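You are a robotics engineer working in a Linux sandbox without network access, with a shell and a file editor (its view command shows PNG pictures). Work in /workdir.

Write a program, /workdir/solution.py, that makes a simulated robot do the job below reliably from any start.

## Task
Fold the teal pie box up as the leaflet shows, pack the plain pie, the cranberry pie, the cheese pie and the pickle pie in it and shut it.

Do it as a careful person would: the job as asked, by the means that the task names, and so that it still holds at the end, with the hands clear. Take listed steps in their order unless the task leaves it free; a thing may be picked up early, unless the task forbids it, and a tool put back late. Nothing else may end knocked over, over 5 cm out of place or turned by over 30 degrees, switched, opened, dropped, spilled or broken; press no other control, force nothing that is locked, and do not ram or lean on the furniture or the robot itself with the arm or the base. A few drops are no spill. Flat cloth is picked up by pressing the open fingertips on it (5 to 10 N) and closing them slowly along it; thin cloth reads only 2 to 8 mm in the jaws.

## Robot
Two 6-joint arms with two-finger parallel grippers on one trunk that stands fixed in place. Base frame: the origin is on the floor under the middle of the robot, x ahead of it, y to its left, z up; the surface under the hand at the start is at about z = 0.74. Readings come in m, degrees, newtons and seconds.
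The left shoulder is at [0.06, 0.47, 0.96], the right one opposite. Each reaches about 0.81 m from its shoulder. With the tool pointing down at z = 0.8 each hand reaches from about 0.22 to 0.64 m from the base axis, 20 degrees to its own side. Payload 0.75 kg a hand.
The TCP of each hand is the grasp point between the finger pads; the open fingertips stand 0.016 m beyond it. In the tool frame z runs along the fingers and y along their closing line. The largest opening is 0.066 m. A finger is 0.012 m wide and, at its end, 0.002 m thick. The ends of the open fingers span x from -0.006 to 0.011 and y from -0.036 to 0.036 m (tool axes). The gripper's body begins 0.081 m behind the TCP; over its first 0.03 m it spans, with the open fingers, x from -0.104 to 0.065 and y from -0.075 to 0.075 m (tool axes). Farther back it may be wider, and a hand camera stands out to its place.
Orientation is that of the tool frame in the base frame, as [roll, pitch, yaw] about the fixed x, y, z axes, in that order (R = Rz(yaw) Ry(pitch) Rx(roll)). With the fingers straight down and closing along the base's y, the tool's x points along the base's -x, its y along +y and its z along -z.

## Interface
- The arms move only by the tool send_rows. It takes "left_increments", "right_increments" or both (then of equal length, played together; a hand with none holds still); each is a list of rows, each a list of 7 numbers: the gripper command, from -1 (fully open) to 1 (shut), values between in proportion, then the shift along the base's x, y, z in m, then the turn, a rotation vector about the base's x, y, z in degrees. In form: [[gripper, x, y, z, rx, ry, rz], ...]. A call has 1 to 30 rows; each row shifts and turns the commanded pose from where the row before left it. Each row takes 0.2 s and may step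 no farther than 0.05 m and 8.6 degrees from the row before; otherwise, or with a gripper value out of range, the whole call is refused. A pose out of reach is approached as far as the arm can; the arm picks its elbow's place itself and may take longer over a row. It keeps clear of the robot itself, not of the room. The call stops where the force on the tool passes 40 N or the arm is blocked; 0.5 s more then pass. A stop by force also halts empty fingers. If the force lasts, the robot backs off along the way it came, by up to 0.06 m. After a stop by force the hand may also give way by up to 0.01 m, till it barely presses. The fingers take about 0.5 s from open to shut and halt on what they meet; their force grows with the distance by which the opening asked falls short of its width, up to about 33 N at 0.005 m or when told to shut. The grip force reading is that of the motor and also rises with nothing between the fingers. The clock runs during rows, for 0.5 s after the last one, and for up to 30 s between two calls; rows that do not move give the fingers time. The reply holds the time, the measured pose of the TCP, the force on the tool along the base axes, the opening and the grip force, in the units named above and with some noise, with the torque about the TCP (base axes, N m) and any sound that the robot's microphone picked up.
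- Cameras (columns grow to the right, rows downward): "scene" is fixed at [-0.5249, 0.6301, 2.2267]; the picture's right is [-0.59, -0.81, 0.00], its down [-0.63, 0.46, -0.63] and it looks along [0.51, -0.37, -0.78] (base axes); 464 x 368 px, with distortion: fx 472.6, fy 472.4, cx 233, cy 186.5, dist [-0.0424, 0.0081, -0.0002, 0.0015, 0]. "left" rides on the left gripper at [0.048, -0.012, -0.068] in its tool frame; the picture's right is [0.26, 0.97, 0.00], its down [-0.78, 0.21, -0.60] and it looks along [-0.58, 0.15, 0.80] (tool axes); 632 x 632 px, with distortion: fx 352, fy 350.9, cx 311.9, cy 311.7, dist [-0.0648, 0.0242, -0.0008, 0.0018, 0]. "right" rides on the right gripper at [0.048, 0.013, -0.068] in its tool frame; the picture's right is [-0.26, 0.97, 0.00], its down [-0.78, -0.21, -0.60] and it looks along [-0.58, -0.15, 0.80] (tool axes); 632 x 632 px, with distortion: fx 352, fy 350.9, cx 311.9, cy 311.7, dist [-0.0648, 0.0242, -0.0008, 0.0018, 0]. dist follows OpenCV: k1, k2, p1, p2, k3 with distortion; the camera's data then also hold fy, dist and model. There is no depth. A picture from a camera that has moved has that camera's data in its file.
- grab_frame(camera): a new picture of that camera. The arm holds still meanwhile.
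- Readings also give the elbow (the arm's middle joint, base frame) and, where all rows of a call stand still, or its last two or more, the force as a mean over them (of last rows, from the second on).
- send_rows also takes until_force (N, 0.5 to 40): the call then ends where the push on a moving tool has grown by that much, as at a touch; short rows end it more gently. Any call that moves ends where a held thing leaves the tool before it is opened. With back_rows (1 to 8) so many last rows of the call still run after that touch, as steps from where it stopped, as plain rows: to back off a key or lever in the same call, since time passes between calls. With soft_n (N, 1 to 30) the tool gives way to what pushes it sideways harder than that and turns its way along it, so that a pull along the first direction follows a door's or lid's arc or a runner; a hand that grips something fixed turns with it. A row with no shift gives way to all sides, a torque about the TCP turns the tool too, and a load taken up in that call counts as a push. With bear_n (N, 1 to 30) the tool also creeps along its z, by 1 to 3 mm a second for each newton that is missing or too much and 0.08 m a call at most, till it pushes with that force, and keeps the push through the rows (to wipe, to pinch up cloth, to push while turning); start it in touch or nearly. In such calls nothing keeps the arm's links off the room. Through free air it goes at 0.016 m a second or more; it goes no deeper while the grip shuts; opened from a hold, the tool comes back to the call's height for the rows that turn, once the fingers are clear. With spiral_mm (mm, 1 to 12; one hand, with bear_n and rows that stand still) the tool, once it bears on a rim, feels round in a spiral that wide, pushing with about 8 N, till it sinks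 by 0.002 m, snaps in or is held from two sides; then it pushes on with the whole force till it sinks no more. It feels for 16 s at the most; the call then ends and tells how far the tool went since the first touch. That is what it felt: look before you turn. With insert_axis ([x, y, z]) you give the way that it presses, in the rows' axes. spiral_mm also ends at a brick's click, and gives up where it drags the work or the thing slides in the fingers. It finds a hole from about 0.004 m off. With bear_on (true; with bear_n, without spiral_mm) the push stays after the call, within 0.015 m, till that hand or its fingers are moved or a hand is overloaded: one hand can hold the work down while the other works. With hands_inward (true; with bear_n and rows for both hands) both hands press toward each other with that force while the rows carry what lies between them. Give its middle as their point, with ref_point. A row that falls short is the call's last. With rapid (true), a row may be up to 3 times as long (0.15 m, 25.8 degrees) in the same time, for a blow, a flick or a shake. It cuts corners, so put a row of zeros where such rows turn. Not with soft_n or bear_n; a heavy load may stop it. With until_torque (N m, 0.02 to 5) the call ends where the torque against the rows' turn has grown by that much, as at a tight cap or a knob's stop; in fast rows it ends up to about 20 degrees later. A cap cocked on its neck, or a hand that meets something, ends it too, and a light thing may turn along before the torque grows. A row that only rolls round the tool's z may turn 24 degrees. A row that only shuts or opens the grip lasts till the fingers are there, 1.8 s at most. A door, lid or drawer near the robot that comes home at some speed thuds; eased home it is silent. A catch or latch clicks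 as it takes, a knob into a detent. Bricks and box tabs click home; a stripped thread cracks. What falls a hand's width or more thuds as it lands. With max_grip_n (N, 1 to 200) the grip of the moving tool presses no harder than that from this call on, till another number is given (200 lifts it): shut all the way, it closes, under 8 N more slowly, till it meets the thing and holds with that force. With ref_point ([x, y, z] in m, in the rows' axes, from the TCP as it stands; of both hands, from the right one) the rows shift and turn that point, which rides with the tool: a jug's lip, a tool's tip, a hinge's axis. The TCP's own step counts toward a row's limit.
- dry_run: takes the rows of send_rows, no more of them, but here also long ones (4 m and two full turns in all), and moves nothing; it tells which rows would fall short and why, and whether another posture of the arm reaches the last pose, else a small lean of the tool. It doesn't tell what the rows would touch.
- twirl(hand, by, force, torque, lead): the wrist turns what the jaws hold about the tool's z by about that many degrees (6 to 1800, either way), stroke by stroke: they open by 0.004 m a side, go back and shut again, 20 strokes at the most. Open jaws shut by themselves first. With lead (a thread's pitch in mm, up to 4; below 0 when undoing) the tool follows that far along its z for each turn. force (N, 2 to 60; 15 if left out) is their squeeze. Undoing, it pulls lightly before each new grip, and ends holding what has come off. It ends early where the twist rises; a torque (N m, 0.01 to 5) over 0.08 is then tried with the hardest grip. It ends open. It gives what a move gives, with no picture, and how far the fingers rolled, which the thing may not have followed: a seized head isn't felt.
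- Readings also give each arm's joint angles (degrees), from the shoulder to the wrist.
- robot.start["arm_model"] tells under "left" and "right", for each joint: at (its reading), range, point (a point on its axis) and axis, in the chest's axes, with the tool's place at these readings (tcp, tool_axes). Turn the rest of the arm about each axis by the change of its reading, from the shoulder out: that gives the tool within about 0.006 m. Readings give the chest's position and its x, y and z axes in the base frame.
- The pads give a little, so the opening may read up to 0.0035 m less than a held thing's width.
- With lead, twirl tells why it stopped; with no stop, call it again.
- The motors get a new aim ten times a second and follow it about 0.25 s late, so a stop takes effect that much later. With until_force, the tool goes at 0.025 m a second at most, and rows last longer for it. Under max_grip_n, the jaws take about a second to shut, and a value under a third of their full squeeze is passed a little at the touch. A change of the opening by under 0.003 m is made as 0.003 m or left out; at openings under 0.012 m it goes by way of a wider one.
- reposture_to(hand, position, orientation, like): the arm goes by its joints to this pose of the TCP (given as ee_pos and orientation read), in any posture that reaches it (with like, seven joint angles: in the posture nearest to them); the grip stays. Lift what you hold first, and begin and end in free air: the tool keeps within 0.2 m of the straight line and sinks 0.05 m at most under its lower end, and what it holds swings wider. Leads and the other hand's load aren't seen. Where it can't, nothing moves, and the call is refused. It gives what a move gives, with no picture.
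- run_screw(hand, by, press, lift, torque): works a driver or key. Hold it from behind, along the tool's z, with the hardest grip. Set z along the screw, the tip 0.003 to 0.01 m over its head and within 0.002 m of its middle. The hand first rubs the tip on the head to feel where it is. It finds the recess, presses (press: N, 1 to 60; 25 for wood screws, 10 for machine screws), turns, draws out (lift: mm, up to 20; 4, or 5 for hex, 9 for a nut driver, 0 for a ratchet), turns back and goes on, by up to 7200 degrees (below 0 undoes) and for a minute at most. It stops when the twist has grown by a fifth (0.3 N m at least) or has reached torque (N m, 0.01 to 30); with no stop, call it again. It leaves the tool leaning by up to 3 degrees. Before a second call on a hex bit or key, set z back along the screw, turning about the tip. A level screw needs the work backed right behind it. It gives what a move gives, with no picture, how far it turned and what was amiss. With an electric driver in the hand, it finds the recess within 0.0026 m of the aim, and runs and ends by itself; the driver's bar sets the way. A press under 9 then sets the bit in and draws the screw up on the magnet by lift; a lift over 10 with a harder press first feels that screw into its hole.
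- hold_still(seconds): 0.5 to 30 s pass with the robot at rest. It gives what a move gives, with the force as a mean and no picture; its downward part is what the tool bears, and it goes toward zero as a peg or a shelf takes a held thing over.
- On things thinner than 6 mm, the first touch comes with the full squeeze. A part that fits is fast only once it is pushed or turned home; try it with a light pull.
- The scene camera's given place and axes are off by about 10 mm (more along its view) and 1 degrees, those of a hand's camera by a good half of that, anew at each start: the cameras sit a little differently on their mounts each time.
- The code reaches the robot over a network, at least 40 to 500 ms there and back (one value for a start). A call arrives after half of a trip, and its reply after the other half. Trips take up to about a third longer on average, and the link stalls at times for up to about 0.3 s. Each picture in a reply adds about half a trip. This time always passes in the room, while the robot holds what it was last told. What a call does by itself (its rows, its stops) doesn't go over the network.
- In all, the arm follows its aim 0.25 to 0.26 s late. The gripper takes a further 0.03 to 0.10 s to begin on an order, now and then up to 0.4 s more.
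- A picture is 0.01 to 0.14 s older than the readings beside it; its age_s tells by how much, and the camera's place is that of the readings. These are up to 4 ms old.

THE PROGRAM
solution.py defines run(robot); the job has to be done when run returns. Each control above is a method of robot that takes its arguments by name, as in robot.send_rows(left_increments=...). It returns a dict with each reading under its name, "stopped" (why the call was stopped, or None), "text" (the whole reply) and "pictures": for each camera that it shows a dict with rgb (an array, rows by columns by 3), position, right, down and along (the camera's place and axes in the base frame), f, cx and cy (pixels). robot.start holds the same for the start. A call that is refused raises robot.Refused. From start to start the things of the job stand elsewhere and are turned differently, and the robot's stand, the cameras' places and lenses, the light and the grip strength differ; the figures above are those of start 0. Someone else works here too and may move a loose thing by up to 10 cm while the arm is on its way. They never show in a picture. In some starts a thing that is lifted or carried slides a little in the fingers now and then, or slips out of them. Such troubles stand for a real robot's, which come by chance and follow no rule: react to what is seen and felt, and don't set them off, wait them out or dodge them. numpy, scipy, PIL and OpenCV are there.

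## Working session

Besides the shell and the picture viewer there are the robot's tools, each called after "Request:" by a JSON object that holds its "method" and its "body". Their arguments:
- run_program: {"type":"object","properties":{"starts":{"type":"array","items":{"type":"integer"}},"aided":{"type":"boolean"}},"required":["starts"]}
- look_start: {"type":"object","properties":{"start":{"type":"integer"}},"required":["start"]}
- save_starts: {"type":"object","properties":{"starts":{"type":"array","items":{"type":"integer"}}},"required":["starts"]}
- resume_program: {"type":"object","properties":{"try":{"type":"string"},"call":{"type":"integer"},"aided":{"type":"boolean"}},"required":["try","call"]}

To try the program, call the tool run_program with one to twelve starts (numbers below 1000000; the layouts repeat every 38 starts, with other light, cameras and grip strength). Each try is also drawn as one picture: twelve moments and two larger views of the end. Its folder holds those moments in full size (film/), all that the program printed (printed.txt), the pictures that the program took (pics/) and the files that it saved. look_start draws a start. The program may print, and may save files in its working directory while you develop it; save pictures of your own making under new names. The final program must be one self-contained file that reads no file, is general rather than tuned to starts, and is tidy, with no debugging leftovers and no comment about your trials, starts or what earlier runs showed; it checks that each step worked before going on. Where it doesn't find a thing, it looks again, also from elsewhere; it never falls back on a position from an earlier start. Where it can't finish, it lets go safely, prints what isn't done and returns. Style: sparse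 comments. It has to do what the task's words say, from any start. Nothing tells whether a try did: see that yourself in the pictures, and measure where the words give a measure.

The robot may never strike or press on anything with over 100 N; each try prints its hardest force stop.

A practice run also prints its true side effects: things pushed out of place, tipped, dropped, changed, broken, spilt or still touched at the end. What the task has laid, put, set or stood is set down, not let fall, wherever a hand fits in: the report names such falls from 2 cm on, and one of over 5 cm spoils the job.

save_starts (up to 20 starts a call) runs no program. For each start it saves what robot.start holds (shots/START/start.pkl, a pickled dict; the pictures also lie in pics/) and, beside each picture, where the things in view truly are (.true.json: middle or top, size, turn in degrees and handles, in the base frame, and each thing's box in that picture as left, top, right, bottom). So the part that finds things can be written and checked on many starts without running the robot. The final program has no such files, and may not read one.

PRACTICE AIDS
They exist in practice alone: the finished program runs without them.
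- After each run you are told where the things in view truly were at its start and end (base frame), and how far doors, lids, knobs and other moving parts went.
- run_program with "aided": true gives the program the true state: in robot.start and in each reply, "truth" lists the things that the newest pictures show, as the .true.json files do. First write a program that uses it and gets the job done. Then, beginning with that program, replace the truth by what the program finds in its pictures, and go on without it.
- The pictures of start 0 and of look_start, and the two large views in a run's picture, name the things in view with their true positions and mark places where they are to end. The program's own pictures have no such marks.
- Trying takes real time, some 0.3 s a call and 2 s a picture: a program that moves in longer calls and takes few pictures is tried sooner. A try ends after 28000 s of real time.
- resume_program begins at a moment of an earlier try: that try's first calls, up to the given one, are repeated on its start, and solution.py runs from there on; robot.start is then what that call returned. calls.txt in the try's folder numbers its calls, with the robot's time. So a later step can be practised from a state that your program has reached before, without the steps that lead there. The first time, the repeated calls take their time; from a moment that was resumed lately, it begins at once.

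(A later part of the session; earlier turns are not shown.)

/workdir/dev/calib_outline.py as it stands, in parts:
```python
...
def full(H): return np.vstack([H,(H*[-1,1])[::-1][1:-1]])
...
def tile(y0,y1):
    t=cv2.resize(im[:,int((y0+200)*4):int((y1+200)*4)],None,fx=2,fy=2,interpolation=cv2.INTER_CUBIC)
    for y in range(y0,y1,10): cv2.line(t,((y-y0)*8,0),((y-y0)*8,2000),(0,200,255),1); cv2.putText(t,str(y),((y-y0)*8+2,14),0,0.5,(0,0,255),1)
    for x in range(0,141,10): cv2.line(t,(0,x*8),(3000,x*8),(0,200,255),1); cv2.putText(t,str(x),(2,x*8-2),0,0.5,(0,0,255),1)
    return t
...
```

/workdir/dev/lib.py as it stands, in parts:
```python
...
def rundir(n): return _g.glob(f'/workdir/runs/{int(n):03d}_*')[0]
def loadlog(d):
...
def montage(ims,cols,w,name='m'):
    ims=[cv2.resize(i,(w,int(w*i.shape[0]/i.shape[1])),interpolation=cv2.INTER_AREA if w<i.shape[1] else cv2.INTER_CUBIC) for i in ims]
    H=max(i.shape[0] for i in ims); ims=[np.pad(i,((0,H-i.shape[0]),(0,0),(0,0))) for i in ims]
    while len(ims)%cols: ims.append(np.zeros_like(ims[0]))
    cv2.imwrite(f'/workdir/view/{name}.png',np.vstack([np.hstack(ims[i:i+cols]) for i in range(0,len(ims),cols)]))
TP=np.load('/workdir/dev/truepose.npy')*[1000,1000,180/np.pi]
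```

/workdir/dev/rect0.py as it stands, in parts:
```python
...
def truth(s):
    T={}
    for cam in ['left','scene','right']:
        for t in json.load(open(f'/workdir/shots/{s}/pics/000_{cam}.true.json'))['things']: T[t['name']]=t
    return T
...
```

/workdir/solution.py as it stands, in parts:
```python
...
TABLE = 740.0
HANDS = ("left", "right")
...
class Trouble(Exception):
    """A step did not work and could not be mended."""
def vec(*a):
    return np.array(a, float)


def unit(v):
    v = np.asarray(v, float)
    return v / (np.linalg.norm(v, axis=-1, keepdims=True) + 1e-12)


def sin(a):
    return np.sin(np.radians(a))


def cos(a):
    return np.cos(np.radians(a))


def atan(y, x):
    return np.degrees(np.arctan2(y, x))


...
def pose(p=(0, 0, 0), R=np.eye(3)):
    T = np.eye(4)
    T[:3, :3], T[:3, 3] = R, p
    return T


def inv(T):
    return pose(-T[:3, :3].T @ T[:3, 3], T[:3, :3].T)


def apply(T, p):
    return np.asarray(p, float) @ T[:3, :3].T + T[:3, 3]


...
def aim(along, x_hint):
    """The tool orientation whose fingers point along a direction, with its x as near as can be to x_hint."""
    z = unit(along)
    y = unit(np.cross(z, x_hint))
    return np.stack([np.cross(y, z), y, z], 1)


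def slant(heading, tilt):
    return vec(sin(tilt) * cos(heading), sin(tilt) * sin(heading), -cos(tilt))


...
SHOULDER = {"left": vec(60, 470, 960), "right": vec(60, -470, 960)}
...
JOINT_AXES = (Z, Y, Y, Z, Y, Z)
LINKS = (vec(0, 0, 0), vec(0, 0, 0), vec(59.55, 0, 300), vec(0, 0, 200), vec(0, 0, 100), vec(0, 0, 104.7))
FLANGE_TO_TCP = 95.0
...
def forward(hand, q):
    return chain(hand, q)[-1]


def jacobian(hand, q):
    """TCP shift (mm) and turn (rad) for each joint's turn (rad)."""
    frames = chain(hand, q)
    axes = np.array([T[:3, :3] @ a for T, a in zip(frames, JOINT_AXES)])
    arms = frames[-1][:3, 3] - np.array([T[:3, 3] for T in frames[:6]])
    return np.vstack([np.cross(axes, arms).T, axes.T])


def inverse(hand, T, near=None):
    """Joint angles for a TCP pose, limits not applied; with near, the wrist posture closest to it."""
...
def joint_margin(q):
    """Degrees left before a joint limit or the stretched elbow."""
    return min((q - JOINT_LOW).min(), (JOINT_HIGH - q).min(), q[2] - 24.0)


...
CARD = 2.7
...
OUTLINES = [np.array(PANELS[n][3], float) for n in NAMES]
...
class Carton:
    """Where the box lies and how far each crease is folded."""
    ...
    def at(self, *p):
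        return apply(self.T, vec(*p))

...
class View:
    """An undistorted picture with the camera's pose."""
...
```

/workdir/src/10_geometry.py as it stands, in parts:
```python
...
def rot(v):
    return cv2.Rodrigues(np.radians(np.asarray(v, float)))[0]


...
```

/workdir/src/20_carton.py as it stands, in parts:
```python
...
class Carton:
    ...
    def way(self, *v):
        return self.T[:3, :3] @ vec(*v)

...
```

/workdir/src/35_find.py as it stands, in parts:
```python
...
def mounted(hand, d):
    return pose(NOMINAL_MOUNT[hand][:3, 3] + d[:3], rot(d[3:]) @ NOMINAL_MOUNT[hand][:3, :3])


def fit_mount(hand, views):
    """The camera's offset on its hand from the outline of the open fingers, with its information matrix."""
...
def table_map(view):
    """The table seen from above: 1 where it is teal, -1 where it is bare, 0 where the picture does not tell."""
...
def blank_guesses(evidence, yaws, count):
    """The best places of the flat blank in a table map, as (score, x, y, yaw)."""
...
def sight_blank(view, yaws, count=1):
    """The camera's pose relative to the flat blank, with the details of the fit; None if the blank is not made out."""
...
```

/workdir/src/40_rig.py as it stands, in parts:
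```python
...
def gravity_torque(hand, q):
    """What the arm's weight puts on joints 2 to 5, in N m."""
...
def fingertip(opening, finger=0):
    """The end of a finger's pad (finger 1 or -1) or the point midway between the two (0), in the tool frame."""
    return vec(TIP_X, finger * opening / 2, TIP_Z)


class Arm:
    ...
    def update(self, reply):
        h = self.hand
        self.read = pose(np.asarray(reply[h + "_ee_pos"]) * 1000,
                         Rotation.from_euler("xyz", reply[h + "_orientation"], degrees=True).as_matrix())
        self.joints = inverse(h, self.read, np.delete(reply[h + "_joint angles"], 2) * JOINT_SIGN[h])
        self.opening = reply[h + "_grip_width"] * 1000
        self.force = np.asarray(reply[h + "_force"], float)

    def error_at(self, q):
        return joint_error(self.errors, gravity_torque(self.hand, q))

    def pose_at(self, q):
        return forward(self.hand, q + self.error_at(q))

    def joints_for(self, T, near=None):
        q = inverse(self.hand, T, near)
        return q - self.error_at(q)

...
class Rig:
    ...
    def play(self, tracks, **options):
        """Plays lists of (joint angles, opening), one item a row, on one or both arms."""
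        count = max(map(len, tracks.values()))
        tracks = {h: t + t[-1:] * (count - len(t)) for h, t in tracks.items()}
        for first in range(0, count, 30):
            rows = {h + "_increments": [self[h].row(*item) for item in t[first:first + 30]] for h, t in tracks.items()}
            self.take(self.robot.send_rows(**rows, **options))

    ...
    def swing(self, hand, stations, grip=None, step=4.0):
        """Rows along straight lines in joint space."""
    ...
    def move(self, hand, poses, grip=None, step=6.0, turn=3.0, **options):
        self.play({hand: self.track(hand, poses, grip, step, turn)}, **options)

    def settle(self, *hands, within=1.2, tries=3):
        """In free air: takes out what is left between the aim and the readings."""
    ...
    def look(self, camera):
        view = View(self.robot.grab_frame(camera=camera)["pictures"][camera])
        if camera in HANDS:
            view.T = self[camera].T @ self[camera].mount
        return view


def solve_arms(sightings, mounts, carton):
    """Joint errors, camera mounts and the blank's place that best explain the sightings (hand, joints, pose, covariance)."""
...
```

```bash
cd /workdir && cat > src/38_room.py <<'EOF'
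# ---------------------------------------------------------------- keeping clear

def chains(hand, Q):
    """The frames of the joints and of the TCP for many sets of joint angles at once."""
    Q = np.atleast_2d(Q)
    T, frames = np.tile(pose(SHOULDER[hand]), (len(Q), 1, 1)), []
    for j, (link, axis) in enumerate(zip(LINKS, JOINT_AXES)):
        a, b = (0, 1) if axis[2] else (2, 0)
        step = np.tile(pose(link), (len(Q), 1, 1))
        step[:, a, a] = step[:, b, b] = cos(Q[:, j])
        step[:, b, a], step[:, a, b] = sin(Q[:, j]), -sin(Q[:, j])
        T = T @ step
        frames.append(T)
    return np.stack(frames + [T @ pose(Z * FLANGE_TO_TCP)], 1)


def finger_points(opening, fingers=(-1, 1)):
    """Points on the fingers' hull, in the tool frame."""
    return np.array([(x, s * (opening / 2 + y), TIP_Z - d) for s in fingers for d in (0, 8, 17, 27, 38, 50, 63, 78)
                     for x in (-1.7 - 0.362 * d, 7.9 + 0.206 * d) for y in (0, TIP_THICK + 0.425 * min(d, 63))])


# frame, centre and radius of the balls that stand for the arm
BALLS = [(1, (0, 0, z), 42) for z in (0, 75, 150, 225, 300)] + [(2, (0, 0, z), 38) for z in (0, 55, 110, 165, 220, 260, 300)] + [
    (6, (0, 0, -165), 36), (6, (0, 0, -130), 36), (6, (-80, 0, -105), 29), (6, (-48, 0, -122), 24), (6, (45, 0, -84), 24),
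    (6, (-4, 0, -102), 28), (6, (-4, 28, -100), 27), (6, (-4, -28, -100), 27), (6, (-4, 52, -98), 25), (6, (-4, -52, -98), 25)]
BALL_FRAME, BALL_CENTRE, BALL_RADIUS = (np.array(c) for c in zip(*BALLS))


def body(hand, Q, opening):
    """Centres and radii of the balls and finger points for each set of true joint angles."""
    tips = finger_points(opening)
    F = chains(hand, Q)[:, np.r_[BALL_FRAME, [6] * len(tips)]]
    return np.einsum("nkij,kj->nki", F[..., :3, :3], np.vstack([BALL_CENTRE, tips])) + F[..., :3, 3], \
        np.r_[BALL_RADIUS, np.zeros(len(tips))]


def block(T, low, high):
    """An obstacle: a box between two corners in the frame T."""
    low, high = vec(*low), vec(*high)
    return inv(T @ pose((low + high) / 2)), (high - low) / 2


def panel_blocks(carton, skip=()):
    return [block(T, (*outline.min(0), -CARD / 2), (*outline.max(0), CARD / 2))
            for (name, T), outline in zip(carton.frames().items(), OUTLINES) if name not in skip and name[:3] != "tab"]


def gap_to_blocks(P, radius, blocks):
    gap = np.full(P.shape[:-1], np.inf)
    for T, half in blocks:
        d = np.abs(apply(T, P)) - half
        gap = np.minimum(gap, np.linalg.norm(np.maximum(d, 0), axis=-1) + np.minimum(d.max(-1), 0))
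    return gap - radius


def gap_between(P, radius, others, other_radius):
    d2 = (P * P).sum(-1)[..., None] + (others * others).sum(-1) - 2 * P @ others.T
    return (np.sqrt(np.maximum(d2, 0)) - other_radius).min(-1) - radius


PLATFORM = block(np.eye(4), (-400, -700, 0), (155, 700, 885))
EOF
cat > src/50_survey.py <<'EOF'
# ---------------------------------------------------------------- getting about

PARK = vec(0, -5, 92, 0, 75, 0)


class Cell(Rig):
    """The arms and what they know of the room."""

    def __init__(self, robot):
        super().__init__(robot)
        self.random = np.random.default_rng(0)
        self.box, self.fixtures = None, [PLATFORM]

    def other(self, hand):
        return HANDS[hand == "left"]

    def clearance(self, hand, Q, opening=None, blocks=None, partner=None):
        """For each set of joint readings, the least gap to the room, the carton and the other arm."""
        arm, mate = self[hand], self[self.other(hand)]
        Q = np.atleast_2d(Q)
        P, radius = body(hand, Q + arm.error_at(Q[len(Q) // 2]), arm.grip if opening is None else opening)
        blocks = self.fixtures + panel_blocks(self.box) if blocks is None else blocks
        q = mate.aimed if partner is None else partner
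        others, other_radius = body(mate.hand, q + mate.error_at(q), mate.grip)
        gap = np.minimum(gap_to_blocks(P[:, 2:], radius[2:], blocks), P[:, 2:, 2] - radius[2:] - TABLE).min(1)
        return np.minimum(gap, gap_between(P, radius, others[0], other_radius).min(1) - 15)

    def route(self, hand, goal, margin=25.0):
        """Stations in joint space that lead to the goal in free air."""
        start = self[hand].aimed
        ends = self.clearance(hand, [start, goal])
        tcp = chains(hand, [start, goal])[:, 6, :3, 3]

        def free(a, b):
            Q = np.linspace(a, b, int(np.abs(b - a).max() / 1.5) + 3)
            away = np.linalg.norm(chains(hand, Q)[:, 6, None, :3, 3] - tcp, axis=-1)
            need = np.minimum(margin, (ends - 2 + 0.15 * away).min(1))
            return all((self.clearance(hand, Q[k::3]) >= need[k::3]).all() for k in range(3))

        if free(start, goal):
            return [goal]
        raised = [self[hand].joints_for(pose(Z * up) @ self[hand].pose_at(q) @ pose(-Z * back), q)
                  for up, back in ((50, 0), (20, 50), (100, 30), (60, 100), (170, 60)) for q in (start, goal)]
        options = [[q] for q in raised] + [[a, b] for a in raised[::2] for b in raised[1::2]]
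        options += [[a, self.random.normal((a + b) / 2 - [0, 15, 0, 0, 0, 0], 15), b]
                    for a in raised[::2] for b in raised[1::2] for _ in range(2)]
        options += [[a, PARK, b] for a in raised[::2] for b in raised[1::2]]
        known = {}
        for via in sorted(options, key=lambda v: np.abs(np.diff([start] + v + [goal], axis=0)).max(1).sum()):
            legs = list(zip([start] + via, via + [goal]))
            if min(map(joint_margin, via)) > 1 and all(
                    known[key] if (key := (a.tobytes(), b.tobytes())) in known else known.setdefault(key, free(a, b))
                    for a, b in legs):
                return via + [goal]
        raise Trouble(f"no free way for the {hand} arm")

    def go(self, hand, goal, grip=None, margin=25.0):
        self.play({hand: self.swing(hand, self.route(hand, goal, margin), grip)})

    def park(self, hand):
        self.go(hand, PARK)

    def viewpoints(self, hand, count):
        """Joint angles from which the hand's camera sees the blank, chosen to tell the most about the arm's errors."""
        arm, options = self[hand], []
        outward = atan(*(self.box.T[:3, 3] - SHOULDER[hand])[1::-1])
        for _ in range(4000):
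            spin = self.random.uniform(-180, 180)
            R = aim(slant(outward + self.random.normal(0, 70), self.random.uniform(0, 55)), vec(cos(spin), sin(spin), 0))
            sight = R @ unit(vec(-0.3, 0, 0.95))
            target = self.box.at(self.random.uniform(-50, 50), self.random.uniform(-90, 130), 0)
            T = pose(target - sight * self.random.uniform(190, 330) - R @ arm.mount[:3, 3], R)
            q = inverse(hand, T)
            if sight[2] < -0.6 and joint_margin(q) > 8 and abs(q[5]) < 140 and abs(q[3]) < 80 and q[4] > 20:
                options.append(q)
            if len(options) >= 150:
                break
        options = np.array(options).reshape(-1, 6)
        options = options[self.clearance(hand, options, partner=PARK) > 55]
        effects = []
        for q in options:
            J = np.radians(jacobian(hand, q)) / vec(1, 1, 1, 0.004, 0.004, 0.004)[:, None]
            effects.append(np.c_[J, J[:, 1:5] * gravity_torque(hand, q)])
        cov, chosen = np.diag(ARM_SD ** 2), []
        for _ in range(count):
            gains = [cov @ E.T @ np.linalg.solve(E @ cov @ E.T + np.eye(6), E @ cov) for E in effects]
            spread = sum(E[:3].T @ E[:3] for E in effects)
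            best = int(np.argmax([np.trace(G @ spread) for G in gains]))
            cov = cov - gains[best]
            chosen.append(options[best])
        tour = [arm.aimed]
        while chosen:
            tour.append(chosen.pop(int(np.argmin([np.abs(q - tour[-1]).max() for q in chosen]))))
        return tour[1:]

    def survey(self):
        """Finds the blank and, from pictures of it, the errors of both arms."""
        first = {name: View(picture) for name, picture in self.robot.start["pictures"].items()}
        guess = blank_guesses(sum(table_map(v) for v in first.values()), np.arange(-180, 180, 4.0), 1)[0]
        self.box = Carton(*guess[1:])
        self.fixtures = [PLATFORM, block(np.eye(4), (500, -700, 0), (900, 700, 1000))]
        sightings, mounts = [], {}
        for hand in HANDS:
            views = [first[hand]]
            for q in self.viewpoints(hand, 6):
                self.go(hand, q, margin=45)
                views.append(self.look(hand))
                seen = sight_blank(views[-1], self.box.yaw + np.arange(-12, 13, 4.0))
                if seen:
                    relative, carton, info = seen
                    sightings.append((hand, self[hand].joints, relative, info["cov"][-6:, -6:]))
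            mounts[hand] = fit_mount(hand, views)
            self.go(hand, PARK, margin=45)
        arms, self.box, misses = solve_arms(sightings, mounts, self.box)
        for hand, (errors, mount) in arms.items():
            self[hand].errors, self[hand].mount = errors, mounted(hand, mount)
        self.fixtures = [PLATFORM]
        return misses
EOF
cat > dev/devlog.py <<'EOF'
import pickle as _pk, base64 as _b64
np.set_printoptions(precision=1, suppress=True, linewidth=200)
class Logged:
    def __init__(s, robot):
        s.robot, s.start, s.Refused, s.f, s.n, s.truth, s.note = robot, robot.start, robot.Refused, open('log.pkl', 'wb'), 0, {}, None
        s.put('start', {}, robot.start)
    def put(s, name, kw, r):
        for t in r.get('truth', []) or []: s.truth[t['name'].replace('teal pie box ', '')] = dict(t, n=s.n)
        r = dict(r); r['pictures'] = {k: dict(c, rgb=cv2.imencode('.png', c['rgb'])[1].ravel()) for k, c in r.get('pictures', {}).items()}
        _pk.dump(dict(name=name, kw=kw, reply=r, n=s.n, note=s.note() if s.note else None), s.f); s.f.flush()
    def __getattr__(s, name):
        def call(**kw):
            r = getattr(s.robot, name)(**kw); s.n += 1; s.put(name, kw, r); return r
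        return call
def _state(c):
    d={k:v for k,v in c.__dict__.items() if k not in ('robot','arms','box')}
    d['arms']={h:dict(c[h].__dict__) for h in HANDS}; d['box']=None if c.box is None else (c.box.T,dict(c.box.angles)); d['n']=c.robot.n; d['truth']=c.robot.truth
    return d
def ckpt(c,name):
    _pk.dump(_state(c),open(f'ck_{name}.pkl','wb')); print('CKPT',name,c.robot.n)
def begin(robot,cls=None):
    robot=Logged(robot); c=(cls or Cell)(robot)
    if RESUME:
        d=_pk.loads(_b64.b64decode(RESUME)); robot.n=d.pop('n'); robot.truth=d.pop('truth')
        for h,a in d.pop('arms').items(): c[h].__dict__.update(a)
        T,ang=d.pop('box'); c.box=Carton(0,0,0,ang); c.box.T=T; c.__dict__.update(d)
    robot.note=lambda:dict(box=None if c.box is None else (c.box.T.copy(),dict(c.box.angles)),**{h:dict(errors=c[h].errors,mount=c[h].mount,aimed=c[h].aimed,command=c[h].command) for h in HANDS})
    return c
TNAME={'side-':'left side','side+':'right side','fear-':'left front ear','fear+':'right front ear','bear-':'left back ear','bear+':'right back ear','front':'front wall','ridge':'wall top','inner':'inner wall','back':'back wall','lid':'lid','wing-':'left lid wing','wing+':'right lid wing','flap':'lid flap'}
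def tangles(c):
    t=c.robot.truth; n=c.robot.n
    b=t.get('teal pie box')
    return (f"box {np.array(b['centre'])*1000} yaw {b['yaw']} tilt {b['tilt']} " if b and b['n']==n else '')+' '.join(f"{k}={t[v]['now']:.0f}" for k,v in TNAME.items() if v in t and t[v]['n']==n and abs(t[v]['now'])>0.4)
def show(c,tag,cam=None):
    if cam: c.look(cam)
    s=' | '.join(f"{h[0]} tip {apply(inv(c.box.T),c[h].tip())} lag {inv(c.box.T)[:3,:3]@apply(c[h].goal-c[h].T,Z*TIP_Z)} F {inv(c.box.T)[:3,:3]@c[h].force}" for h in HANDS if np.abs(c[h].aimed-PARK).max()>1)
    print(c.robot.n,tag,s,'||',tangles(c) if cam else '')
EOF
cat > dev/build.py <<'EOF'
"""build.py [EXP [RUN:CKPT]]"""
import sys, glob, base64, pickle
parts=[open(f).read() for f in sorted(glob.glob('/workdir/src/*.py'))]
if len(sys.argv)>1:
    res=''
    if len(sys.argv)>2:
        r,name=sys.argv[2].split(':'); f=glob.glob(f'/workdir/runs/{r if "_" in r else "%03d_"%int(r)}*/ck_{name}.pkl')[0]; b=open(f,'rb').read(); res=base64.b64encode(b).decode()
        print('resume',f,'call',pickle.loads(b)['n'])
    parts.append(f'RESUME="{res}"\n'+open('/workdir/dev/devlog.py').read()); parts.append(open(f'/workdir/dev/exp/{sys.argv[1]}.py').read())
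open('/workdir/solution.py','w').write('\n\n'.join(p.rstrip('\n')+'\n' for p in parts))
compile(open('/workdir/solution.py').read(),'solution.py','exec')
EOF
cat > dev/exp/e1.py <<'EOF'
def run(robot):
    c=begin(robot)
    print(c.survey())
    print(c.box.T[:3,3],c.box.yaw,c.robot.truth['teal pie box'])
    for h in HANDS: print(h,np.round(c[h].errors,2).tolist(),c[h].mount[:3,3],c[h].bias)
    ckpt(c,'survey')
EOF
python3 dev/build.py e1 && python3 - <<'EOF'
exec(open('/workdir/dev/lib.py').read())
import time
class R: pass
for s in (27,31,8,28):
    r=R(); r.start=pickle.load(open(f'/workdir/shots/{s}/start.pkl','rb'))
    c=Cell(r); c.box=Carton(*TP[s]); c.fixtures=[PLATFORM, block(np.eye(4), (500, -700, 0), (900, 700, 1000))]
    for h in HANDS:
        t=time.time(); V=c.viewpoints(h,6); print(s,h,time.time()-t, c.clearance(h,[c[h].aimed,PARK]))
        for q in V+[PARK]:
            t=time.time(); rt=c.route(h,q,45); c[h].aimed=q; print('  ',q,forward(h,q)[:3,3],len(rt),round(time.time()-t,2))
EOF
```

```text
27 left 0.10937714576721191 [154.21  84.63]
   [-59.89  16.83  90.99   4.75  54.93 -96.56] [316.97  53.93 947.94] 1 0.01
   [ -60.64   46.69   46.64    1.12   83.4  -124.51] [342.9  -24.91 905.72] 1 0.01
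   [ -60.64   46.69   46.64    1.12   83.4  -124.51] [342.9  -24.91 905.72] 1 0.01
   [-34.66  -7.57 136.5  -48.38  26.86 -47.73] [312.63 213.3  918.1 ] 1 0.02
   [-56.97   2.4  120.38  29.08  31.05  33.58] [330.57 145.66 926.51] 1 0.01
   [-58.33  27.76  98.74  38.11  49.93  55.8 ] [384.61 123.37 846.21] 1 0.01
   [ 0. -5. 92.  0. 75.  0.] [ 454.48  470.   1089.82] 4 0.1
27 right 0.11016607284545898 [149.    84.63]
   [ 60.04  32.68  79.59   0.18  50.41 -33.73] [333.88   6.03 876.06] 2 0.03
   [ 72.7    7.68 105.42 -34.5   47.85 -61.05] [274.03 -64.87 966.82] 1 0.01
   [ 49.32  12.46 111.01  49.58  28.32  53.95] [322.02 -54.53 926.39] 1 0.02
   [ 52.87  42.63  48.82  26.03  75.6  109.92] [349.77  53.35 957.83] 1 0.01
   [ 72.53  56.36  44.28 -19.98  60.81  67.04] [309.88 125.52 842.21] 1 0.01
   [ 72.53  56.36  44.28 -19.98  60.81  67.04] [309.88 125.52 842.21] 1 0.01
   [ 0. -5. 92.  0. 75.  0.] [ 454.48 -470.   1089.82] 3 0.09
31 left 0.08495330810546875 [58.14 84.63]
   [-63.27  24.05  84.49  28.34  78.31 -47.34] [342.92 114.58 938.24] 1 0.01
   [ -49.64   13.41  130.35   59.94   34.87 -114.78] [365.54 263.05 830.07] 1 0.01
   [-27.98 -34.54 155.59  14.76  27.11  -2.43] [285.34 376.54 919.04] 1 0.02
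   [-10.37  -8.37 139.65 -52.44  26.13 -22.57] [381.95 340.22 908.95] 1 0.01
   [-66.6   41.84  82.57  51.64  81.18  70.73] [379.93 120.22 855.92] 2 0.05
   [-62.9   12.97 108.19  51.54  53.65  94.41] [368.73 143.12 936.89] 1 0.01
   [ 0. -5. 92.  0. 75.  0.] [ 454.48  470.   1089.82] 3 0.06
31 right 0.5484004020690918 [155.96  84.63]
   [ 62.83  53.24  45.08 -13.83  50.22 -16.62] [402.12 116.15 882.45] 1 0.01
   [ 66.3   60.85  38.24 -30.47  40.71 -41.6 ] [409.43 161.84 871.95] 1 0.01
   [ 62.98  42.42  58.81 -19.83  40.9  -57.91] [401.51 101.93 932.81] 1 0.01
   [ 64.62  41.45  76.06 -64.86  30.   -73.29] [417.34  72.27 889.34] 1 0.01
   [ 64.62  41.45  76.06 -64.86  30.   -73.29] [417.34  72.27 889.34] 1 0.01
   [ 55.91  28.26  84.71  22.64  24.18 122.11] [375.29  51.96 938.35] 1 0.03
   [ 0. -5. 92.  0. 75.  0.] [ 454.48 -470.   1089.82] 4 0.09
8 left 0.08700752258300781 [113.25  84.63]
   [-58.18  17.58  98.01  -7.68  54.39 -81.74] [280.6   73.39 903.11] 1 0.01
   [-37.     3.41 123.52 -56.16  38.84 -84.23] [316.51 146.47 926.46] 1 0.01
   [ -21.51   25.87  119.81  -68.83   59.72 -107.91] [335.   188.75 837.92] 1 0.01
   [-70.54  -3.59 118.71  17.95  46.62  12.1 ] [228.05 128.62 952.54] 1 0.02
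   [-64.57  47.97  49.02  11.38  87.63 105.71] [329.5   -5.2  884.99] 1 0.02
   [-52.15  42.24  41.14  -8.3   94.73 115.53] [374.9   18.02 979.14] 1 0.01Traceback (most recent call last):
  File "<stdin>", line 10, in <module>
  File "/workdir/src/50_survey.py", line 55, in route
    raise Trouble(f"no free way for the {hand} arm")
Trouble: no free way for the left arm
```

```bash
cd /workdir && python3 - <<'EOF'
s=open('src/50_survey.py').read()
a=s.index("        if free(start, goal):"); b=s.index("    def go(self")
s=s[:a]+'''        if free(start, goal):
            return [goal]
        arm = self[hand]
        trees = [[(start, [start])], [(goal, [goal])]]
        for attempt in range(400):
            grown, rest = trees[attempt % 2], trees[1 - attempt % 2]
            q, path = grown[self.random.integers(len(grown))]
            lift = self.random.normal([0, 0, 50], [20, 20, 30] if attempt < 40 else 50)
            if attempt < 12 or self.random.random() < 0.6:
                new = arm.joints_for(pose(lift) @ arm.pose_at(q) @ pose(-Z * self.random.uniform(0, 60)), q)
            else:
                new = q + (PARK - q) * self.random.random(6) * 0.6
            if joint_margin(new) < min(1, joint_margin(q)) or not free(q, new):
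                continue
            grown.append((new, path + [new]))
            for q, tail in sorted(rest, key=lambda node: np.abs(node[0] - new).max())[:2]:
                if free(new, q):
                    path = (path + [new] + tail[::-1])[::-1 if attempt % 2 else 1]
                    stations, i = [], 0
                    while i < len(path) - 1:
                        i = next((j for j in range(len(path) - 1, i + 1, -1) if free(path[i], path[j])), i + 1)
                        stations.append(path[i])
                    return stations
        raise Trouble(f"no free way for the {hand} arm")

'''+s[b:]
s=s.replace("PARK = vec(0, -5, 92, 0, 75, 0)","PARK = vec(0, -25, 108, 0, 80, 0)")
s=s.replace("            best = int(np.argmax([np.trace(G @ spread) for G in gains]))\n","            best = int(np.argmax([np.trace(G @ spread) * all(q is not p for p in chosen) for G, q in zip(gains, options)]))\n")
s=s.replace("options = options[self.clearance(hand, options, partner=PARK) > 55]","options = list(options[self.clearance(hand, options, partner=PARK) > 55])")
open('src/50_survey.py','w').write(s)
EOF
python3 dev/build.py e1 && python3 - <<'EOF'
exec(open('/workdir/dev/lib.py').read())
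import time
class R: pass
print(forward('left',PARK)[:3,3])
for s in range(0,38,3):
    r=R(); r.start=pickle.load(open(f'/workdir/shots/{s}/start.pkl','rb'))
    c=Cell(r); c.box=Carton(*TP[s]); c.fixtures=[PLATFORM, block(np.eye(4), (500, -700, 0), (900, 700, 1000))]
    out=[]
    for h in HANDS:
        V=c.viewpoints(h,6)
        for q in V+[PARK]:
            t=time.time(); rt=c.route(h,q,45); n=len(c.swing(h,rt)); c[h].aimed=q; out.append(f"{len(rt)}/{n}/{time.time()-t:.1f}")
    print(s,*out)
EOF
```

```text
[ 343.34  470.   1102.65]
0 2/29/0.1 1/8/0.0 1/27/0.0 1/10/0.0 1/6/0.0 1/15/0.0 2/29/0.0 2/30/0.1 1/14/0.0 1/7/0.0 1/7/0.0 1/21/0.0 1/20/0.0 2/23/0.0
3 1/6/0.0 1/14/0.0 1/19/0.0 1/18/0.0 1/16/0.0 1/5/0.0 2/32/0.0 2/15/0.0 1/5/0.0 1/13/0.0 1/8/0.0 1/25/0.0 1/18/0.0 2/36/0.0
6 1/6/0.0 1/7/0.0 1/7/0.0 2/27/0.0 2/26/0.0 1/18/0.0 2/27/0.0 2/20/0.0 1/11/0.0 1/17/0.0 1/8/0.0 1/30/0.0 1/6/0.0 2/20/0.0
9 1/15/0.0 1/12/0.0 1/27/0.0 1/10/0.0 2/25/0.0 2/32/0.0 2/31/0.0 1/12/0.0 1/8/0.0 1/16/0.0 1/30/0.0 2/24/0.1 1/45/0.0 2/30/0.1
12 1/19/0.0 1/9/0.0 1/21/0.0 1/14/0.0 1/25/0.0 1/7/0.0 1/12/0.0 1/25/0.0 1/11/0.0 1/8/0.0 1/16/0.0 2/32/0.0 1/16/0.0 2/28/0.1
15 1/16/0.0 2/25/0.0 1/17/0.0 1/16/0.0 1/21/0.0 1/40/0.0 2/36/0.0 2/29/0.1 1/9/0.0 1/7/0.0 1/30/0.0 1/7/0.0 1/20/0.0 2/37/0.1
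18 1/25/0.0 1/11/0.0 1/6/0.0 1/24/0.0 1/7/0.0 1/28/0.0 3/43/0.1 1/12/0.0 1/10/0.0 1/9/0.0 1/13/0.0 1/18/0.0 1/31/0.0 1/27/0.0
21 1/19/0.0 1/8/0.0 1/23/0.0 1/12/0.0 1/7/0.0 1/7/0.0 2/31/0.0 2/19/0.0 1/20/0.0 1/14/0.0 1/5/0.0 1/12/0.0 1/38/0.0 3/36/0.1
24 1/17/0.0 1/12/0.0 1/22/0.0 1/12/0.0 1/10/0.0 1/5/0.0 1/30/0.0 1/11/0.0 1/4/0.0 1/17/0.0 1/32/0.0 1/8/0.0 1/8/0.0 3/39/0.1
27 1/13/0.0 1/12/0.0 1/18/0.0 1/7/0.0 1/30/0.0 1/9/0.0 2/28/0.1 1/21/0.0 1/10/0.0 1/18/0.0 2/26/0.0 1/32/0.0 1/9/0.0 2/34/0.1
30 1/6/0.0 1/8/0.0 1/13/0.0 1/14/0.0 1/18/0.0 1/17/0.0 1/20/0.0 1/13/0.0 1/23/0.0 1/11/0.0 1/6/0.0 1/6/0.0 1/47/0.0 2/31/0.0
33 1/15/0.0 1/7/0.0 1/22/0.0 1/4/0.0 1/21/0.0 1/30/0.0 1/14/0.0 1/12/0.0 1/10/0.0 1/12/0.0 1/27/0.0 1/5/0.0 1/14/0.0 1/27/0.0
36 2/24/0.1 1/8/0.0 1/27/0.0 1/10/0.0 1/7/0.0 1/15/0.0 3/30/0.1 1/9/0.0 1/13/0.0 1/16/0.0 1/13/0.0 1/7/0.0 1/12/0.0 2/31/0.0
```

Request:
{"method": "run_program", "body": {"starts": [27], "aided": true}}

```text
start 27: the program ran to its end; ended at 72 s after 28 calls; force stops 0; side effects: none; picture: runs/008_start27/film.png
truly, at the start (base frame, m): teal pie box middle [0.365, 0.06, 0.741], turned -12.0 degrees; plain pie middle [0.466, -0.345, 0.76], turned 100.0 degrees; teal pie box inside top [0.366, 0.062, 0.743], turned -12.0 degrees; cranberry pie middle [0.45, -0.258, 0.76], turned 140.0 degrees; cheese pie middle [0.379, -0.36, 0.76], turned -180.0 degrees; pickle pie middle [0.363, -0.274, 0.76], turned -140.0 degrees; teal pie box left front ear middle [0.235, -0.032, 0.741], turned to -0.0 degrees (shut 90.0, open 0.0); teal pie box left side middle [0.258, 0.082, 0.741], turned to 0.0 degrees (shut 90.0, open 0.0); teal pie box front wall middle [0.342, -0.052, 0.741], turned to -0.0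 degrees (shut 90.0, open 0.0); teal pie box wall top middle [0.337, -0.077, 0.741], turned to 0.0 degrees (shut 90.0, open 0.0); teal pie box inner wall middle [0.332, -0.102, 0.741], turned to 0.0 degrees (shut 90.0, open 0.0); pie tray middle [0.415, -0.309, 0.744], turned 100.0 degrees; teal pie box right front ear middle [0.449, -0.076, 0.741], turned to -0.0 degrees (shut 90.0, open 0.0); teal pie box left back ear middle [0.281, 0.194, 0.741], turned to 0.0 degrees (shut 90.0, open 0.0); teal pie box right side middle [0.472, 0.039, 0.741], turned to 0.0 degrees (shut 90.0, open 0.0); teal pie box back wall middle [0.388, 0.172, 0.741], turned to -0.0 degrees (shut 90.0, open 0.0)
truly, at the end (base frame, m): teal pie box middle [0.365, 0.06, 0.741], turned -12.0 degrees; plain pie middle [0.466, -0.345, 0.76], turned 100.0 degrees; teal pie box inside top [0.366, 0.062, 0.743], turned -12.0 degrees; cranberry pie middle [0.45, -0.258, 0.76], turned 140.0 degrees; cheese pie middle [0.379, -0.36, 0.76], turned -180.0 degrees; pickle pie middle [0.363, -0.274, 0.76], turned -140.0 degrees; teal pie box lid flap middle [0.431, 0.382, 0.741], turned to 0.0 degrees (shut 90.0, open 0.0); pie tray middle [0.415, -0.309, 0.744], turned 100.0 degrees; teal pie box left lid wing middle [0.313, 0.302, 0.741], turned to 0.0 degrees (shut 90.0, open 0.0); teal pie box lid middle [0.41, 0.279, 0.741], turned to 0.0 degrees (shut 90.0, open 0.0)
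truly, parts that move: teal pie box left front ear turns from 90 (shut) to 0 (open) degrees: -0 at the start, -0 to -0 on the way, -0 at the end; teal pie box left side turns from 90 (shut) to 0 (open) degrees: 0 at the start, 0 to 0 on the way, 0 at the end; teal pie box front wall turns from 90 (shut) to 0 (open) degrees: -0 at the start, -0 to -0 on the way, -0 at the end; teal pie box wall top turns from 90 (shut) to 0 (open) degrees: 0 at the start, 0 to 0 on the way, 0 at the end; teal pie box inner wall turns from 90 (shut) to 0 (open) degrees: 0 at the start, 0 to 0 on the way, 0 at the end; teal pie box right front ear turns from 90 (shut) to 0 (open) degrees: -0 at the start, -0 to -0 on the way, -0 at the end; teal pie box left back ear turns from 90 (shut) to 0 (open) degrees: 0 at the start, 0 to 0 on the way, 0 at the end; teal pie box right side turns from 90 (shut) to 0 (open) degrees: 0 at the start, 0 to 0 on the way, 0 at the end
[1.1 1.6 2.2 1.5 2.2 0.9 1.5 2.  1.6 3.5 2.1 1.5]
[364.9  61.1 740. ] -11.323016151169542 {'name': 'teal pie box', 'centre': [0.365, 0.06, 0.741], 'size': [0.173, 0.183, 0.003], 'yaw': -12.0, 'tilt': 0, 'foot_top_z': [0.74, 0.743], 'n': 28}
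left [-1.38, 0.25, -0.03, 4.4, 0.31, 0.07, -0.01, -0.05, -0.11, 0.11] [ 43.3 -14.6 -68.6] [0. 0. 0. 0. 0. 0.]
right [-0.17, -0.44, 0.65, 0.56, -1.18, -0.2, 0.0, 0.05, -0.24, 0.13] [ 50.    9.6 -69.5] [0. 0. 0. 0. 0. 0.]
CKPT survey 28
```

```bash
cd /workdir && python3 - <<'EOF'
exec(open('/workdir/dev/lib.py').read())
L=loadlog(rundir(8))
ims=[]
for e in L:
    for k,p in e['reply'].get('pictures',{}).items():
        ims.append(p['rgb'][...,::-1])
montage(ims[:16],4,400)
print(L[1]['reply']['text'])
EOF
```

```text
clock: 4.1
left_ee_pos: [0.3047, 0.054, 0.9474]
left_orientation: [-162.6, 2.8, -145.1]
left_force: [2.5, -7.2, -0.5]
left_moment: [0.05, 0.1, 0.0]
left_grip_width: 0.0659
left_finger_force: 0.1
left_joint angles: [61.4, 15.9, 0.0, 92.4, -5.5, 54.8, 98.3]
left_elbow: [0.1269, 0.3481, 1.232]
right_ee_pos: [0.3334, -0.4452, 1.0523]
right_orientation: [-179.9, -0.8, -179.9]
right_force: [1.3, 0.5, 1.0]
right_moment: [-0.03, 0.09, -0.02]
right_grip_width: 0.0659
right_finger_force: 0.0
right_joint angles: [5.2, -15.4, 0.0, 107.9, 0.0, 88.3, 5.0]
right_elbow: [0.038, -0.4721, 1.2651]
left joints allow a turn about the tool's z of: [270.0, -70.0]
chest position: [0.0, 0.0, 0.96]
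chest axes: [[1.0, 0.0, 0.0], [0.0, 1.0, 0.0], [0.0, 0.0, 1.0]]
```

View /workdir/view/m.png

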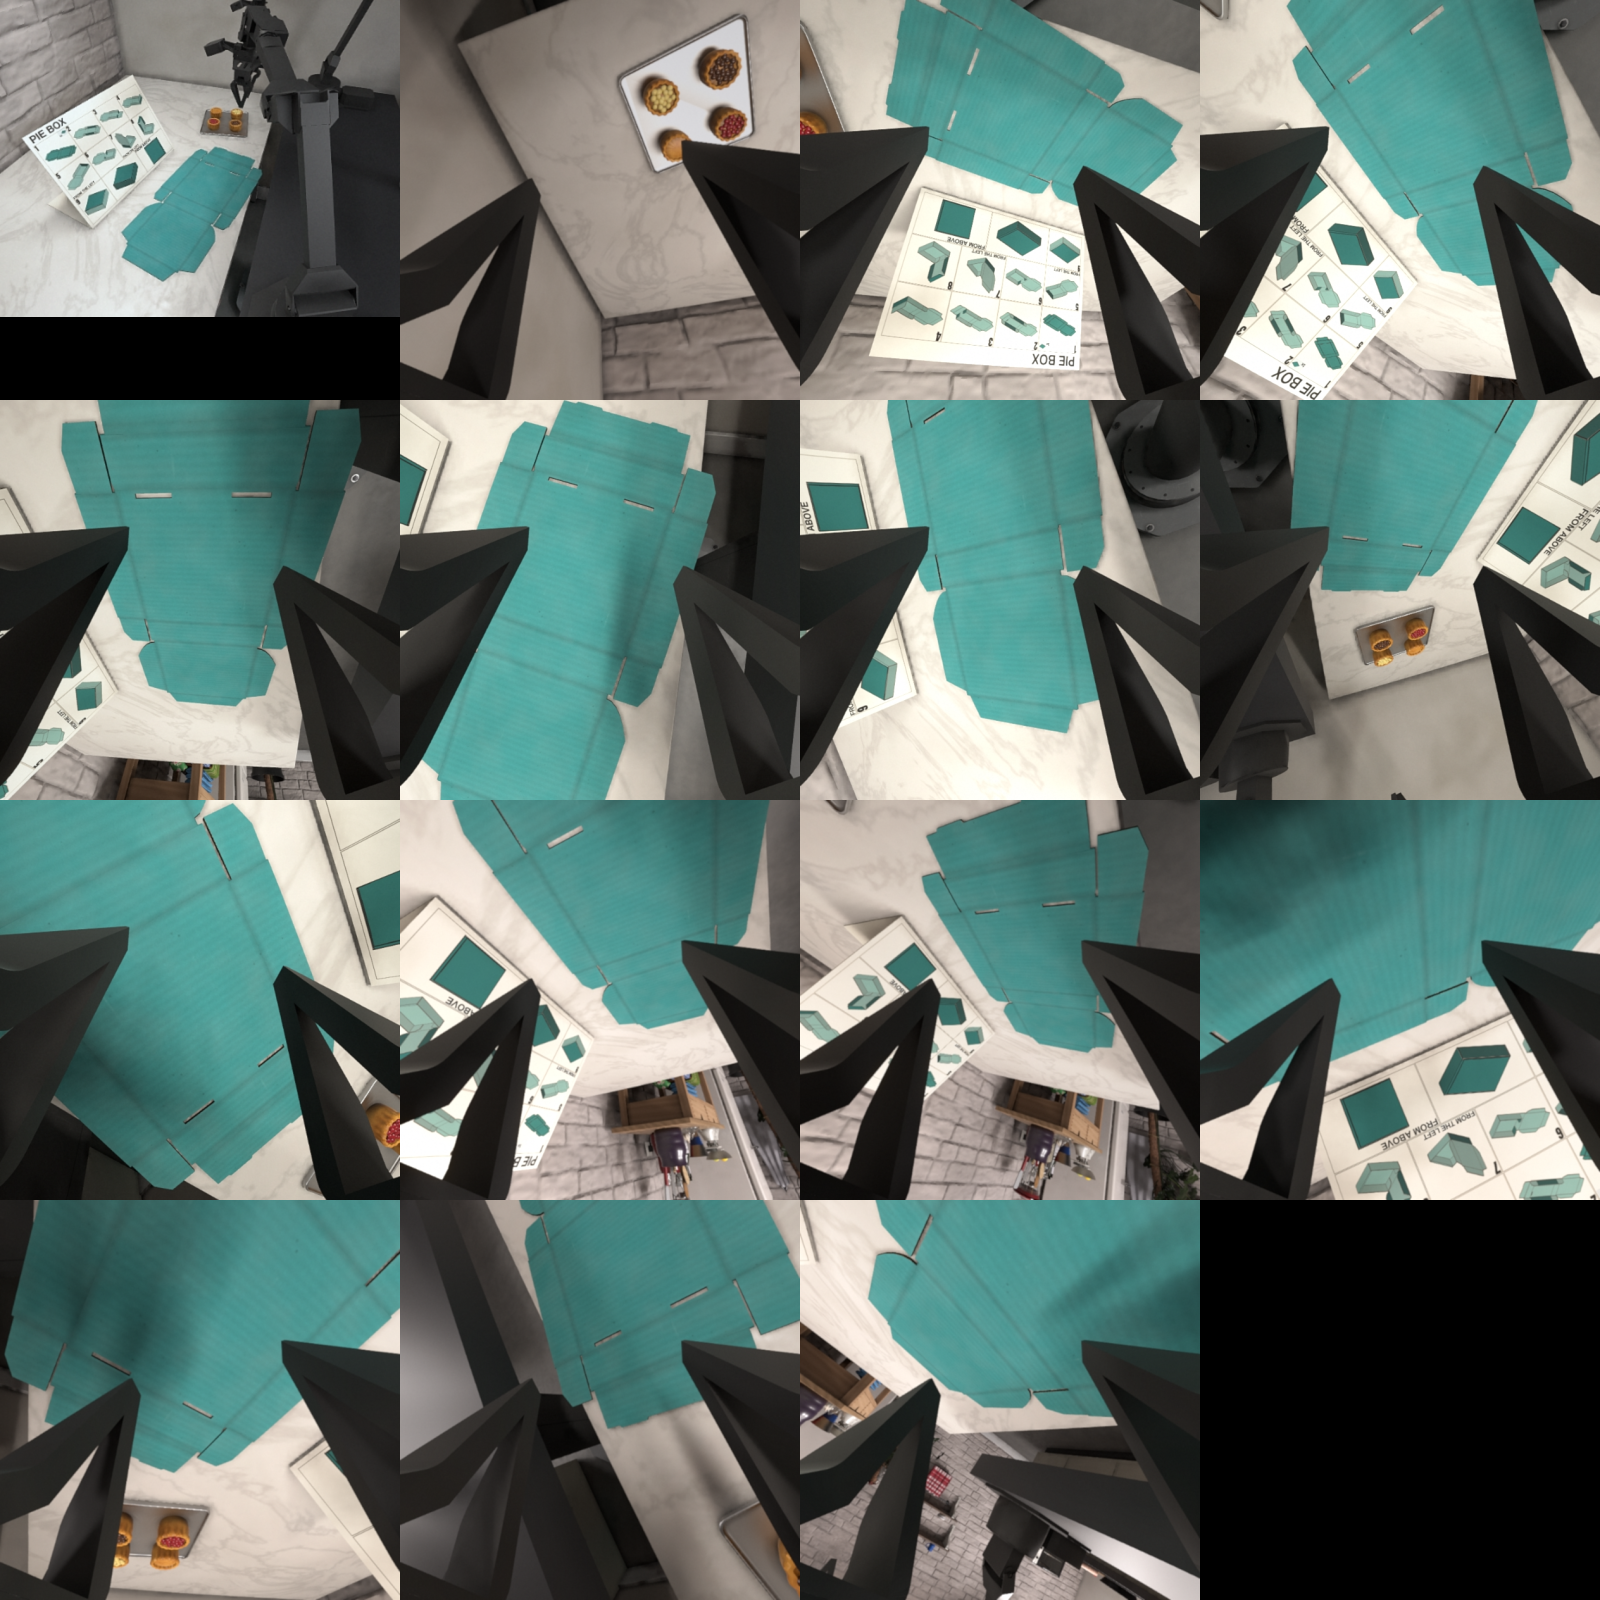

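```bash
cd /workdir && cat > dev/exp/util.py <<'EOF'
def hold_pose(c,hand,p,heading,tilt,spin,opening=0,finger=0):
    """p in box frame; heading/spin in box frame"""
    R=c.box.T[:3,:3]@aim(slant(heading,tilt),vec(cos(spin),sin(spin),0))
    return at_tip(c,R,p,opening,finger)
def at_tip(c,R,p,opening,finger):
    t=R@fingertip(opening,finger)
    low=(finger_points(opening)@R.T)[:,2].min()
    P=c.box.at(*p)-t; P[2]=TABLE+p[2]-low
    return pose(P,R)
def up(T,d): return pose(Z*d)@T
def goto(c,hand,T,grip,margin=20):
    q=c[hand].joints_for(T); c[hand].grip=grip
    print(hand,'q',q,'margin',round(joint_margin(q),1),'clear',c.clearance(hand,q))
    c.go(hand,q,grip,margin); c.settle(hand)
EOF
sed -i "s#parts.append(open(f'/workdir/dev/exp/{sys.argv\[1\]}.py').read())#parts.append(open('/workdir/dev/exp/util.py').read()); parts.append(open(f'/workdir/dev/exp/{sys.argv[1]}.py').read())#" dev/build.py
cat > dev/exp/e2.py <<'EOF'
def run(robot):
    c=begin(robot)
    H=hold_pose(c,'right',(0,-70,CARD),80,35,0)
    goto(c,'right',up(H,25),0); show(c,'above')
    for d in (0,-4,-8,-12):
        c.move('right',[up(H,d)],step=4); show(c,f'press {d}')
    R=c.box.T[:3,:3]@rot(Y*20)@rot(-X*35)@aim(-Z,-Y)
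    f=1 if (R[:,1]@c.box.way(1,0,0))>0 else -1
    O=50
    P=lambda x,z: at_tip(c,R,(x,40,z),O,f)
    goto(c,'left',P(142,20),O); show(c,'above','left')
    c.move('left',[P(142,-2)],step=4); show(c,'down','left')
    c.move('left',[P(131,-2)],step=3); show(c,'touch','left')
    c.move('left',[P(125,-1)],step=2); show(c,'preload','left')
    ckpt(c,'pre')
    for a in (10,20,35,50,70,90):
        r=39
        c.move('left',[P(86.5+r*cos(a),r*sin(a))],step=2); show(c,f'arc {a}','left')
    c.look('scene')
    c.move('left',[P(125,70)],step=5); show(c,'off','left')
EOF
python3 dev/build.py e2 8:survey
```

```text
resume /workdir/runs/008_start27/ck_survey.pkl call 28
```

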